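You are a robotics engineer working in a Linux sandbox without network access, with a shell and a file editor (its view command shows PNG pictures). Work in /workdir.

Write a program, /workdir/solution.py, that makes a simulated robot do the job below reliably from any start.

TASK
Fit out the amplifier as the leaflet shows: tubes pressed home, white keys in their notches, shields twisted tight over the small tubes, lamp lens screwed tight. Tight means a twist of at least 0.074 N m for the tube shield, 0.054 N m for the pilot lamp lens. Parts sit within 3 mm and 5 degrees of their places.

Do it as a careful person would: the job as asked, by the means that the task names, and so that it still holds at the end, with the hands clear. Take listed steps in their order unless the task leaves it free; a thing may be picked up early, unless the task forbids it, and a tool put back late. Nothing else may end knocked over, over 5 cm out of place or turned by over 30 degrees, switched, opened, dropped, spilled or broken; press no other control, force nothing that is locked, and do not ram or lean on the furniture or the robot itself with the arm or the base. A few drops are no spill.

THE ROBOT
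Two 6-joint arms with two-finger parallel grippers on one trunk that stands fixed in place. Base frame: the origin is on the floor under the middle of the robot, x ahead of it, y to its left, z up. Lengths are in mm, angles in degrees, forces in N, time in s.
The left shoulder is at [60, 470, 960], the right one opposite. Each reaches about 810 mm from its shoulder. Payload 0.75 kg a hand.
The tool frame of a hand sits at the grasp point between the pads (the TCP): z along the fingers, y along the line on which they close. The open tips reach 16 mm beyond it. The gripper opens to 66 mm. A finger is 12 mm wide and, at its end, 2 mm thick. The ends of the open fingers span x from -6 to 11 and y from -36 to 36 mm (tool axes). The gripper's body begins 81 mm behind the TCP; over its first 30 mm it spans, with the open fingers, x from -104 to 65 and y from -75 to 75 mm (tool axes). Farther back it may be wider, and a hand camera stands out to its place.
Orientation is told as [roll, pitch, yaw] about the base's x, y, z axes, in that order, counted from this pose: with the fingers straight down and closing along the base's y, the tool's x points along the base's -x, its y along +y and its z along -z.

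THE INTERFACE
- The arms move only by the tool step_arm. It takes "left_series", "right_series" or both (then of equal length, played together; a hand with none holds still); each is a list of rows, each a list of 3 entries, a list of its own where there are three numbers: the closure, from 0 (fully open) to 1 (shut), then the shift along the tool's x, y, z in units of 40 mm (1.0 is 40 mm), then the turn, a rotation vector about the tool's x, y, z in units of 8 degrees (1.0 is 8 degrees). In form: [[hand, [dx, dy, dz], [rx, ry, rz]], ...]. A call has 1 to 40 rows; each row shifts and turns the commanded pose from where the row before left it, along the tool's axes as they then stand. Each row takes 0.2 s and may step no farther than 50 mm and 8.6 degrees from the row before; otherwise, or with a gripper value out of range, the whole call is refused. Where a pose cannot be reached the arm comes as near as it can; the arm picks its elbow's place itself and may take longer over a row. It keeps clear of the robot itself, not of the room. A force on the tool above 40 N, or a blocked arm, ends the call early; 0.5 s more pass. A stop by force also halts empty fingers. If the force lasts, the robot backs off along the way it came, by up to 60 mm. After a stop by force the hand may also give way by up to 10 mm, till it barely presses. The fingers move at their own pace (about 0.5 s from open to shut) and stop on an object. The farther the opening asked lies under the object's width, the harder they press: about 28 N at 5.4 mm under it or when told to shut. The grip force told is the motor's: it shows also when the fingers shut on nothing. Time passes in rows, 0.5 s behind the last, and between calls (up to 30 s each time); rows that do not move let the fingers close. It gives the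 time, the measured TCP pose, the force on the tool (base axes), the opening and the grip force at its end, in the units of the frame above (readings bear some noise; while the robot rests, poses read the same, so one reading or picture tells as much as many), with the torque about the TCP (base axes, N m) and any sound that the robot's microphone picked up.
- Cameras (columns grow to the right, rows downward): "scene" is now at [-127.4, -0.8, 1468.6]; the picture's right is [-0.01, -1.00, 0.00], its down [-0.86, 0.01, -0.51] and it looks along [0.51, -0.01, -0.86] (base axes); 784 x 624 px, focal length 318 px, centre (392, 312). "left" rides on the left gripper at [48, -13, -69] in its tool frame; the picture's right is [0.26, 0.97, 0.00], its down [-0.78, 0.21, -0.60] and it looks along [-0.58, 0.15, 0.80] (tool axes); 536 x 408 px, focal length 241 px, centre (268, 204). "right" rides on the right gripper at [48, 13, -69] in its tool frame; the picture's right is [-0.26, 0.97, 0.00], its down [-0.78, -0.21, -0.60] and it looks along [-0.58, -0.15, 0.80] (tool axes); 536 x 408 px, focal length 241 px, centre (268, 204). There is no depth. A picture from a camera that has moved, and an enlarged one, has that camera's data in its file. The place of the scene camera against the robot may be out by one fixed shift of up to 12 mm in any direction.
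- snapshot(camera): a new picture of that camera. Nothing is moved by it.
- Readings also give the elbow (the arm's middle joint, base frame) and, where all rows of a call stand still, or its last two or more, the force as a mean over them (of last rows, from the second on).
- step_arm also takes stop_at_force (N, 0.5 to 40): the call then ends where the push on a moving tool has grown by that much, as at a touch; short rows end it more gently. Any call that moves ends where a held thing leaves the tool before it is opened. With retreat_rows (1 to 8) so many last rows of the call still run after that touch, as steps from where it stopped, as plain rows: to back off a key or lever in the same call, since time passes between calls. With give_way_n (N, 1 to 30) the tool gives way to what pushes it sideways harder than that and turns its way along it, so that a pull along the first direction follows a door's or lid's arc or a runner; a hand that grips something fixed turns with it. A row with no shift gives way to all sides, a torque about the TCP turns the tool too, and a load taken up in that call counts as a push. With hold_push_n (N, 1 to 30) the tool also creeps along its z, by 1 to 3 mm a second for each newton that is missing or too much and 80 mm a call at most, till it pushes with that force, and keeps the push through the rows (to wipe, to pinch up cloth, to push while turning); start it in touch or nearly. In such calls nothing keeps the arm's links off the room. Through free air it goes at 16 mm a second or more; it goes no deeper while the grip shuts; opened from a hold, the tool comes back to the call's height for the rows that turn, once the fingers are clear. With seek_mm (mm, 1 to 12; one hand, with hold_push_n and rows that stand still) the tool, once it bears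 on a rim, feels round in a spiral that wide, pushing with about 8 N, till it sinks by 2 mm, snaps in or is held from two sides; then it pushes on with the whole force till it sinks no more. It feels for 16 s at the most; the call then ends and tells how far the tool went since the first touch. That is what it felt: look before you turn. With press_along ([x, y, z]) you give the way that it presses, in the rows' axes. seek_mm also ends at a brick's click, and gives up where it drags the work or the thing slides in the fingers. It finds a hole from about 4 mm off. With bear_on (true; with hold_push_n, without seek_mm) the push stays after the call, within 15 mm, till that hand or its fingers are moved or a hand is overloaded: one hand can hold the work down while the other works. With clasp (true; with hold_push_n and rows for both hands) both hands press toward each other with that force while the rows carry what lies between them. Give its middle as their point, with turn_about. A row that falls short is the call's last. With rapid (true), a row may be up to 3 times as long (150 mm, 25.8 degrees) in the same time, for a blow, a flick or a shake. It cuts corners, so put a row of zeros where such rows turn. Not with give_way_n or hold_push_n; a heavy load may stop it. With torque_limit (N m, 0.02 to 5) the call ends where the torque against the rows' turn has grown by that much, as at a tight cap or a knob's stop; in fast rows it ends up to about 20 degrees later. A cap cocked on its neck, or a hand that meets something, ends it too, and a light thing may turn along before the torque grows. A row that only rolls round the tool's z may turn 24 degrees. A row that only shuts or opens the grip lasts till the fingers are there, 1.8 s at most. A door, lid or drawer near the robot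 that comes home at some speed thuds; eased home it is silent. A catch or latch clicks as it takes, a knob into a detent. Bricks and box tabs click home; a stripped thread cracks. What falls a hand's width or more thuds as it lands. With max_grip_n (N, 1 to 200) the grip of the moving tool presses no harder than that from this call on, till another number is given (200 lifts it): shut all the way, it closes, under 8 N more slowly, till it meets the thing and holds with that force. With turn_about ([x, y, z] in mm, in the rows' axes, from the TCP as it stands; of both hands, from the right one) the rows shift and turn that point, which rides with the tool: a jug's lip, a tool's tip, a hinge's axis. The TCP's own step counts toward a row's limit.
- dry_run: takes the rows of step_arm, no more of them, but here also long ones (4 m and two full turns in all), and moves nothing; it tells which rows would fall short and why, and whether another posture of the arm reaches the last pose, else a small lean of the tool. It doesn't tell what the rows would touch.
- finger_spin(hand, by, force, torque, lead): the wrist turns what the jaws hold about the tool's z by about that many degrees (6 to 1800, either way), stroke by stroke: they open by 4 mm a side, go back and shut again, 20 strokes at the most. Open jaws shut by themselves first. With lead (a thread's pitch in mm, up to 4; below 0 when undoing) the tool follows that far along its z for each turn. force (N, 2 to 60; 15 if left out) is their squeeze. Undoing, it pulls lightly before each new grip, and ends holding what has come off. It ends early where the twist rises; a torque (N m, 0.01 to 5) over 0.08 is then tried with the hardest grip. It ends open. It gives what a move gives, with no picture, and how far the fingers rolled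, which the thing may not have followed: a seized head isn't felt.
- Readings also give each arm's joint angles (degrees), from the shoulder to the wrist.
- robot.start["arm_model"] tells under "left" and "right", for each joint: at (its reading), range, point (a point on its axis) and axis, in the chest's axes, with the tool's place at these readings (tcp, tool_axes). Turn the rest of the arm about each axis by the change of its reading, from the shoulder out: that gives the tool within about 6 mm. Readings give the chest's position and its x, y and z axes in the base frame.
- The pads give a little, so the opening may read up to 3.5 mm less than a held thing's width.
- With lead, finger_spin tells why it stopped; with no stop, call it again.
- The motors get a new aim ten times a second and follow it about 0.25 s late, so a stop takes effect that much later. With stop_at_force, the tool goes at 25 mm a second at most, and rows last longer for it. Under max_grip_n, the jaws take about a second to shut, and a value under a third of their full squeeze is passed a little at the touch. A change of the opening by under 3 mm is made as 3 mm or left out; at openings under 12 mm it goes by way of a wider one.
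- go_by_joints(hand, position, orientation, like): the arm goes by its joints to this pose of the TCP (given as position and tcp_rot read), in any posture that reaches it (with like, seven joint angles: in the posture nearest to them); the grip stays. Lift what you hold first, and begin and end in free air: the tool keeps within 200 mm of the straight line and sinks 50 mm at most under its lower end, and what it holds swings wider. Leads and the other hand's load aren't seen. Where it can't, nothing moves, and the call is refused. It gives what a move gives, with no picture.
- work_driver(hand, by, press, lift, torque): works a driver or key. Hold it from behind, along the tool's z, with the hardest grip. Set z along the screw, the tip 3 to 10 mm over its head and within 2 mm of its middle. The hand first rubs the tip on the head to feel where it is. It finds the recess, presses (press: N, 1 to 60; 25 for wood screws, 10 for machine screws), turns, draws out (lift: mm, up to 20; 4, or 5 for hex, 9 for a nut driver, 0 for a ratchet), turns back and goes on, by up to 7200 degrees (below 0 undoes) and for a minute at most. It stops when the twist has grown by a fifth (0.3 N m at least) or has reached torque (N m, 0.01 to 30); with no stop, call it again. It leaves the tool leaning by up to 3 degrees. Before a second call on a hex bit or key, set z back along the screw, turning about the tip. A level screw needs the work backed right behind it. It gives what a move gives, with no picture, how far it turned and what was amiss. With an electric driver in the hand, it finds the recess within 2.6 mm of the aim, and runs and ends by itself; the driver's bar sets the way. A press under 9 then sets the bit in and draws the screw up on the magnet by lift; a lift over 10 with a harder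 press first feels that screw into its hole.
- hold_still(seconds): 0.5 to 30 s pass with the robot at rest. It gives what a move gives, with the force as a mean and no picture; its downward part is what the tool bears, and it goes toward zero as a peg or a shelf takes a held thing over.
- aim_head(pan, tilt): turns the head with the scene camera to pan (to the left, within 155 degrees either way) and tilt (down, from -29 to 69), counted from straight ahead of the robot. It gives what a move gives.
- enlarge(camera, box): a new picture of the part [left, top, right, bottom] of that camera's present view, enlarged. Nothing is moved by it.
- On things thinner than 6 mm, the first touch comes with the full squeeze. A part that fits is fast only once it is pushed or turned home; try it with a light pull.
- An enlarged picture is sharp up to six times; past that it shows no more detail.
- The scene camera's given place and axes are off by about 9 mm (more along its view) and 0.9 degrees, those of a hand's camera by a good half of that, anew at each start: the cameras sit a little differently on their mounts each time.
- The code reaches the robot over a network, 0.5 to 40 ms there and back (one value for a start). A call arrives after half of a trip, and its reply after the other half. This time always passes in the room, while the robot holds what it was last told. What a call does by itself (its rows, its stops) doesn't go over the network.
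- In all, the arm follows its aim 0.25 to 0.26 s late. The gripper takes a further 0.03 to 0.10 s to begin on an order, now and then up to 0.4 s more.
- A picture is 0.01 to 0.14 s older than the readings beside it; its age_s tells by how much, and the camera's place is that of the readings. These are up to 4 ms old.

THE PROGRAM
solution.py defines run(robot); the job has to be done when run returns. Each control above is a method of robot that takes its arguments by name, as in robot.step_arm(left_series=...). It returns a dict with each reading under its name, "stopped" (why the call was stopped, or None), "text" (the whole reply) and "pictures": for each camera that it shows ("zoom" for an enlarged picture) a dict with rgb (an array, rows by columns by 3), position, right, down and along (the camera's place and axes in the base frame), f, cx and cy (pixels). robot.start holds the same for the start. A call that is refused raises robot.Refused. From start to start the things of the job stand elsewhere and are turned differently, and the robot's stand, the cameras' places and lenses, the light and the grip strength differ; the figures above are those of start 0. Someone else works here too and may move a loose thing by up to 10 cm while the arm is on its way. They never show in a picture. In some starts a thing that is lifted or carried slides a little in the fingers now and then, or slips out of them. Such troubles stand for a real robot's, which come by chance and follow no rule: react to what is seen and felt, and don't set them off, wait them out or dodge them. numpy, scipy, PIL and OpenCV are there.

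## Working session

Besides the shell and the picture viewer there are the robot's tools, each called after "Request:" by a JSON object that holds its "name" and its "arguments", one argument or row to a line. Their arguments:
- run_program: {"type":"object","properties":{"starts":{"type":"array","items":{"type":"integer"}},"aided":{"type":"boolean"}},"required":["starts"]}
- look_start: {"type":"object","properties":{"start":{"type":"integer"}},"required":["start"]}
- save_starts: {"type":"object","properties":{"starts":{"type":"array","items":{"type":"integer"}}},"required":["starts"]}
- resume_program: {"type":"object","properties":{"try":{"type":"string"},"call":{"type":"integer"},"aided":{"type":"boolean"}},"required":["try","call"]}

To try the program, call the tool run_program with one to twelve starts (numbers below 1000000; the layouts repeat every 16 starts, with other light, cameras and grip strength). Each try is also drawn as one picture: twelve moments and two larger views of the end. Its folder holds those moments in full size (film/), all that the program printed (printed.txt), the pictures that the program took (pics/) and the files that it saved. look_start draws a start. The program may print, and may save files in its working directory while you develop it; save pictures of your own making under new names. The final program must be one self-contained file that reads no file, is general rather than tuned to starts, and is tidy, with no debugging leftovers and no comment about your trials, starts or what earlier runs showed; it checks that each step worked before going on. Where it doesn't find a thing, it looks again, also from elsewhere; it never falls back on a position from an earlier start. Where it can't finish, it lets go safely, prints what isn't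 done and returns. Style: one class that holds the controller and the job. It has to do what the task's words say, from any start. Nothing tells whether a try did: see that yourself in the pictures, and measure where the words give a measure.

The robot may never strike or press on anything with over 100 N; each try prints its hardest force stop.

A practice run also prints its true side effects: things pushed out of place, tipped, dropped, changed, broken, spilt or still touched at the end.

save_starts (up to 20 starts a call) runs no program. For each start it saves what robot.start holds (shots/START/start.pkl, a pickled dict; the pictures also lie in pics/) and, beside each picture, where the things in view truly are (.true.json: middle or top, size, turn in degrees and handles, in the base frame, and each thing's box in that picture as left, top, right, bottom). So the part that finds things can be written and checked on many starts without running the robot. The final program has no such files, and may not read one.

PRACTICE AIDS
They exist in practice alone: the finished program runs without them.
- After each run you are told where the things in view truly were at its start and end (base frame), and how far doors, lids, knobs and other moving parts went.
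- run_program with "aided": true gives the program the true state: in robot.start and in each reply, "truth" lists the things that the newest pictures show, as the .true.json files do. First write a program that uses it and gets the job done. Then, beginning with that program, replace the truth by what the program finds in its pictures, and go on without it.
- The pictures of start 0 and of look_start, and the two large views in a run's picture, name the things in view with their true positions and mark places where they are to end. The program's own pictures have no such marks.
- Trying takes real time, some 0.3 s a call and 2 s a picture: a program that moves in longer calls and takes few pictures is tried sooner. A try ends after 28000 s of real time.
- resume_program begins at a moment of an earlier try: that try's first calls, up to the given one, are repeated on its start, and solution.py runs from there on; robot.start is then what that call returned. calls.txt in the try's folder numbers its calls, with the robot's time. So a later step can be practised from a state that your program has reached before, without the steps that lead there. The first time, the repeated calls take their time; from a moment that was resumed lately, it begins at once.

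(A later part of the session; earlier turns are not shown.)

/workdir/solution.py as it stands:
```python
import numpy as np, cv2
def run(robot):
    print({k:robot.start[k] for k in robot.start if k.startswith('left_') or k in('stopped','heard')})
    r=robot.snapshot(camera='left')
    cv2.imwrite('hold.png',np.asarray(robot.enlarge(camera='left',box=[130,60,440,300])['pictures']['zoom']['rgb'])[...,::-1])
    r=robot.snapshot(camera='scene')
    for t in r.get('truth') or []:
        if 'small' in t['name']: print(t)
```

View /workdir/tmp/m.png

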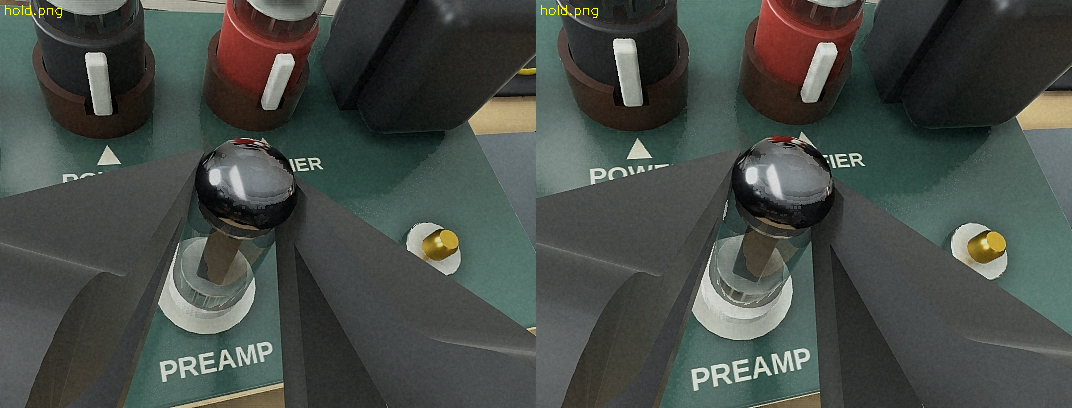

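```bash
cd /workdir && cp old/c12/solution_16of16.py solution.py && md5sum solution.py final.py old/c12/solution_16of16.py && wc -l solution.py && grep -n "def " solution.py
```

```text
88c0e4d63249f433ee124b75c71b4fbb  solution.py
88c0e4d63249f433ee124b75c71b4fbb  final.py
88c0e4d63249f433ee124b75c71b4fbb  old/c12/solution_16of16.py
1897 solution.py
26:def unit(v):
30:def pose(R, p):
36:def shift(x, y, z):
40:def turn(axis, angle):
49:def inv(T):
53:def apply(T, points):
57:def moved(T, step, pivot=None):
65:def gap(A, B):
71:def raised(T, height):
75:def angle_between(a, b):
79:def heading(v):
83:def wrapped(angle):
87:def pointing(place, azimuth, tilt, roll=0):
101:def shoulder(side):
105:def joint_signs(side):
109:def forward(side, q):
117:def inverse(side, T):
130:def within_limits(q):
134:def true_pose(side, q, error):
141:def true_joints(side, T, error):
150:def play(side, q):
157:def jacobian(side, q):
165:def hull(points):
169:def grid(*axes):
173:def ring(radius, z, at=(0, 0), n=12):
178:def block(x, y, z):
182:def drum(radius, z0, z1, at=(0, 0)):
186:def placed(T, solids):
190:def hidden(points, eye, solids, slack=0.4):
206:def camera_pose(position, right, down, along, **_):
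211:def edge_maps(rgb):
221:def gloss(light, grey, scale):
228:def tone_maps(rgb, scale):
240:def make_view(picture, eye, blocked=()):
248:def pixels(view, points):
253:def in_view(view, points, solids=()):
258:def where_shown(view, places, mask):
265:def segment(a, b, n):
271:def circle(radius, z, at=(0, 0), n=24):
275:def flanks(eye, radius, z0, z1, at=(0, 0), n=6):
283:def spots(points, weights):
288:def visible_marks(view, model, T):
293:def full_score(marks):
298:def projected(view, poses, points):
306:def evidence(view, marks, poses, level):
321:def fit(views, model, T, spread, pivot=None, levels=(0, 1, 1, 2, 2, 3, 3, 3), samples=120, rounds=4):
345:def finger_solids(width):
350:def finger_model(width):
362:def amplifier_model():
398:def lathe_edges(eye, profile, sharp=()):
417:def lathe_points(profile):
421:def disc(radius, z0, z1):
425:def facing(eye, radius, heights, angles=(-40, 0, 40)):
431:def surround(eye, radius, z0, z1):
442:def dome(radius, z0, top):
446:def part_kind(marks, opaque, **facts):
448:    def model(rough):
454:def tube_kind(name, glass, mica, micas, top, pins, base_tones=None):
460:    def marks(eye, rough):
483:def shield_kind():
486:    def marks(eye, rough):
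501:def lens_kind():
504:    def marks(eye, rough):
516:def box_edges(x, y, z, counts):
521:def key_model():
528:    def marks(eye, rough):
537:def slab_kind(name, half_x, half_y, height, holes=(), wooden=1):
557:def middle(kind, T):
561:def lying(kind, direction, lean=90):
566:def steps(T, place, lean, spin=0):
573:def merit(view, model, T, level=-1, slack=0):
580:def scan(view, model, attitudes, places, level, keep, apart=12):
605:def mosaic(tiles):
616:def find_amplifier(view, level_camera):
631:def find_slab(view, kind):
639:def upright(T):
643:def lowest(kind, T):
647:def footing(slabs, kind, T, eye, floor):
651:    def resting(height):
663:def guess_parts(view, kind, area, slabs, floor, keep, leaning=False):
677:def outline(thing):
681:def shadow(view, part):
687:def end_for_end(kind, T):
691:def squared(kind, T):
697:def identify(views, place, slabs, floor, expected):
701:    def refined(kind, T, samples=120, lean=4):
708:    def best_of(fits):
727:def faces_key(view, T, within):
731:def fit_key(views, T):
735:def find_key(views, T):
753:def terrain(things, floor=TABLE):
774:def room(maps, poses, points):
787:def crust(*spans):
799:def hand_points(width):
807:def strain(q):
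814:def reach_costs(arm, poses, rise=HOVER):
820:def pose_costs(arm, maps, poses, width, usable=True):
837:def grasp_table(heights, depths, tilts=(*range(0, 101, 10), 115, 130, 145), rolls=(0, 180)):
859:def opening(kind, slack, grasp=None):
865:def varied(costs, variety):
870:def plan_transfer(arms, maps, part, seat, spot, variety):
899:    def offer(table, costs, goals, final):
924:def plan_rest(arm, maps, spot):
934:def grasping_cost(arms, maps, kind, poses, skews=(-30, -20, -10, 0, 10, 20, 30)):
941:def plan_drag(arms, maps, part, variety):
965:def distance(thing, points):
971:def plan_slide(arms, things, part, slid_so_far, variety):
995:def plan_twist(arms, maps, part, variety):
1014:def plan_view(arm, maps, target, solids, q, earlier, nearest, side):
1030:def plan_way(arm, maps, points, start, goal):
1065:    def __init__(self, robot):
1075:    def new_arm(side):
1083:    def call(self, name, **arguments):
1094:    def tool(self, arm):
1098:    def joints(self, arm):
1104:    def hand(self, arm):
1107:    def width(self, arm):
1110:    def held(self, arm):
1113:    def seat(self, step):
1116:    def fitted(self):
1119:    def things(self, but=None):
1122:    def bulk(self, arm):
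1127:    def solids(self, but=None):
1132:    def reckon_aim(self, arm):
1137:    def swing(self, arm, goal):
1153:    def go(self, arm, goal):
1168:    def park(self, arm):
1173:    def travel(self, arm, goal):
1177:    def send(self, arm, aims, **options):
1197:    def follow(self, arm, poses, push=0, free=True, **options):
1214:    def glide(self, arm, goal, pace=20, **options):
1220:    def settle(self, arm, goal, within=0.8, point=None):
1229:    def ease(self, arm):
1233:    def rise(self, arm, height=HOVER):
1238:    def hover(self, arm, T):
1244:    def lower(self, arm, T):
1253:    def descend(self, arm, T):
1257:    def seek(self, arm):
1264:    def set_fingers(self, arm, width, force=200):
1268:    def release(self, arm, slack):
1274:    def check_hold(self, arm):
1283:    def picture(self, arm, at=None, zoom=1):
1295:    def look(self, arm, at=None, zoom=1, but=None):
1302:    def learn(self, arm, view, q):
1319:    def calibrate(self, arm):
1339:    def move_amplifier(self, T):
1344:    def take_bearings(self, arm, view):
1358:    def survey(self):
1382:    def close_view(self, target, earlier=(), but=None, zoom=2, distance=110, side=None):
1393:    def floor(self, place):
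1397:    def inspect(self, place):
1421:    def note(self, part):
1431:    def missing(self, kinds=PARTS):
1436:    def forget(self, part):
1442:    def comb(self, view, area, floor, keep, blanks):
1455:    def search(self):
1477:    def follow_part(self, arm, part, spread):
1489:    def see_hold(self, arm, view):
1507:    def align(self, arm, target):
1515:    def view_on_seat(self, step):
1528:    def offset_on_seat(self, step):
1542:    def approach(self, arm, part, grasp, above):
1550:    def take(self, part, move):
1565:    def free_spot(self, part):
1572:    def set_down(self, arm, goal):
1583:    def put_aside(self, arm):
1586:    def drag(self, part, move):
1598:    def slide(self, move):
1611:    def height(self, arm, step):
1614:    def press(self, arm, step):
1620:    def sunk(self, arm, step):
1623:    def enter_tube(self, arm, step, T, attempt):
1637:    def enter_shield(self, arm, step, T, attempt):
1642:    def enter_lens(self, arm, step, T, attempt):
1652:    def jog(self, arm, T):
1658:    def insert(self, arm, step, goal):
1663:        def over(height):
1684:    def take_back(self, step):
1688:    def advance(self, step):
1713:    def best_stroke(self, step):
1720:    def surround(self, arm, kind, T):
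1727:    def grip(self, arm, step):
1732:    def tighten(self, step, arm, stroke):
1754:    def fasten(self, step):
1780:    def check_key(self, step):
1787:    def uncover(self, step):
1807:    def recover(self):
1818:    def attempt(self, move, *arguments):
1830:    def report(trouble):
1833:    def prepare(self):
1839:    def partner(self, step):
1843:    def due(self, step):
1849:    def next_step(self):
1853:    def work(self, step):
1867:    def review(self, step):
1872:    def go_round(self):
1883:    def undone(self):
1886:    def run(self):
1896:def run(robot):
```

```bash
cd /workdir && ./py -m py_compile solution.py && echo compiles; grep -nE "^(import|from) " solution.py; grep -nE "open\(|pickle|truth|np\.load|imread|imwrite|\.save\(" solution.py; grep -n "^class " solution.py; tail -n 16 solution.py; ls -d */063* */064* 2>/dev/null | head -20
```

```text
compiles
3:import re
4:from contextlib import suppress
5:from types import SimpleNamespace
7:import cv2
8:import numpy as np
9:from scipy.optimize import least_squares
10:from scipy.spatial import ConvexHull
11:from scipy.spatial.transform import Rotation
18:class Bag(SimpleNamespace):
1058:class Trouble(Exception):
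1062:class Job:

    def undone(self):
        return [step.name for step in self.steps if not (step.part and step.fast)]

    def run(self):
        if any(self.attempt(self.prepare) for _ in range(3)):
            for _ in range(3):
                if self.undone():
                    self.go_round()
        for arm in 2 * self.arms:
            self.attempt(self.park, arm)
        print("Not done: " + ", ".join(self.undone()) if self.undone() else "The amplifier is fitted out.")


def run(robot):
    Job(robot).run()
runs/063_start102
runs/063_start72
runs/063_start73
runs/063_start74
runs/063_start76
runs/063_start77
runs/063_start78
runs/063_start79
runs/064_start80
runs/064_start81
runs/064_start82
runs/064_start83
runs/064_start84
runs/064_start85
runs/064_start87
runs/064_start91
```

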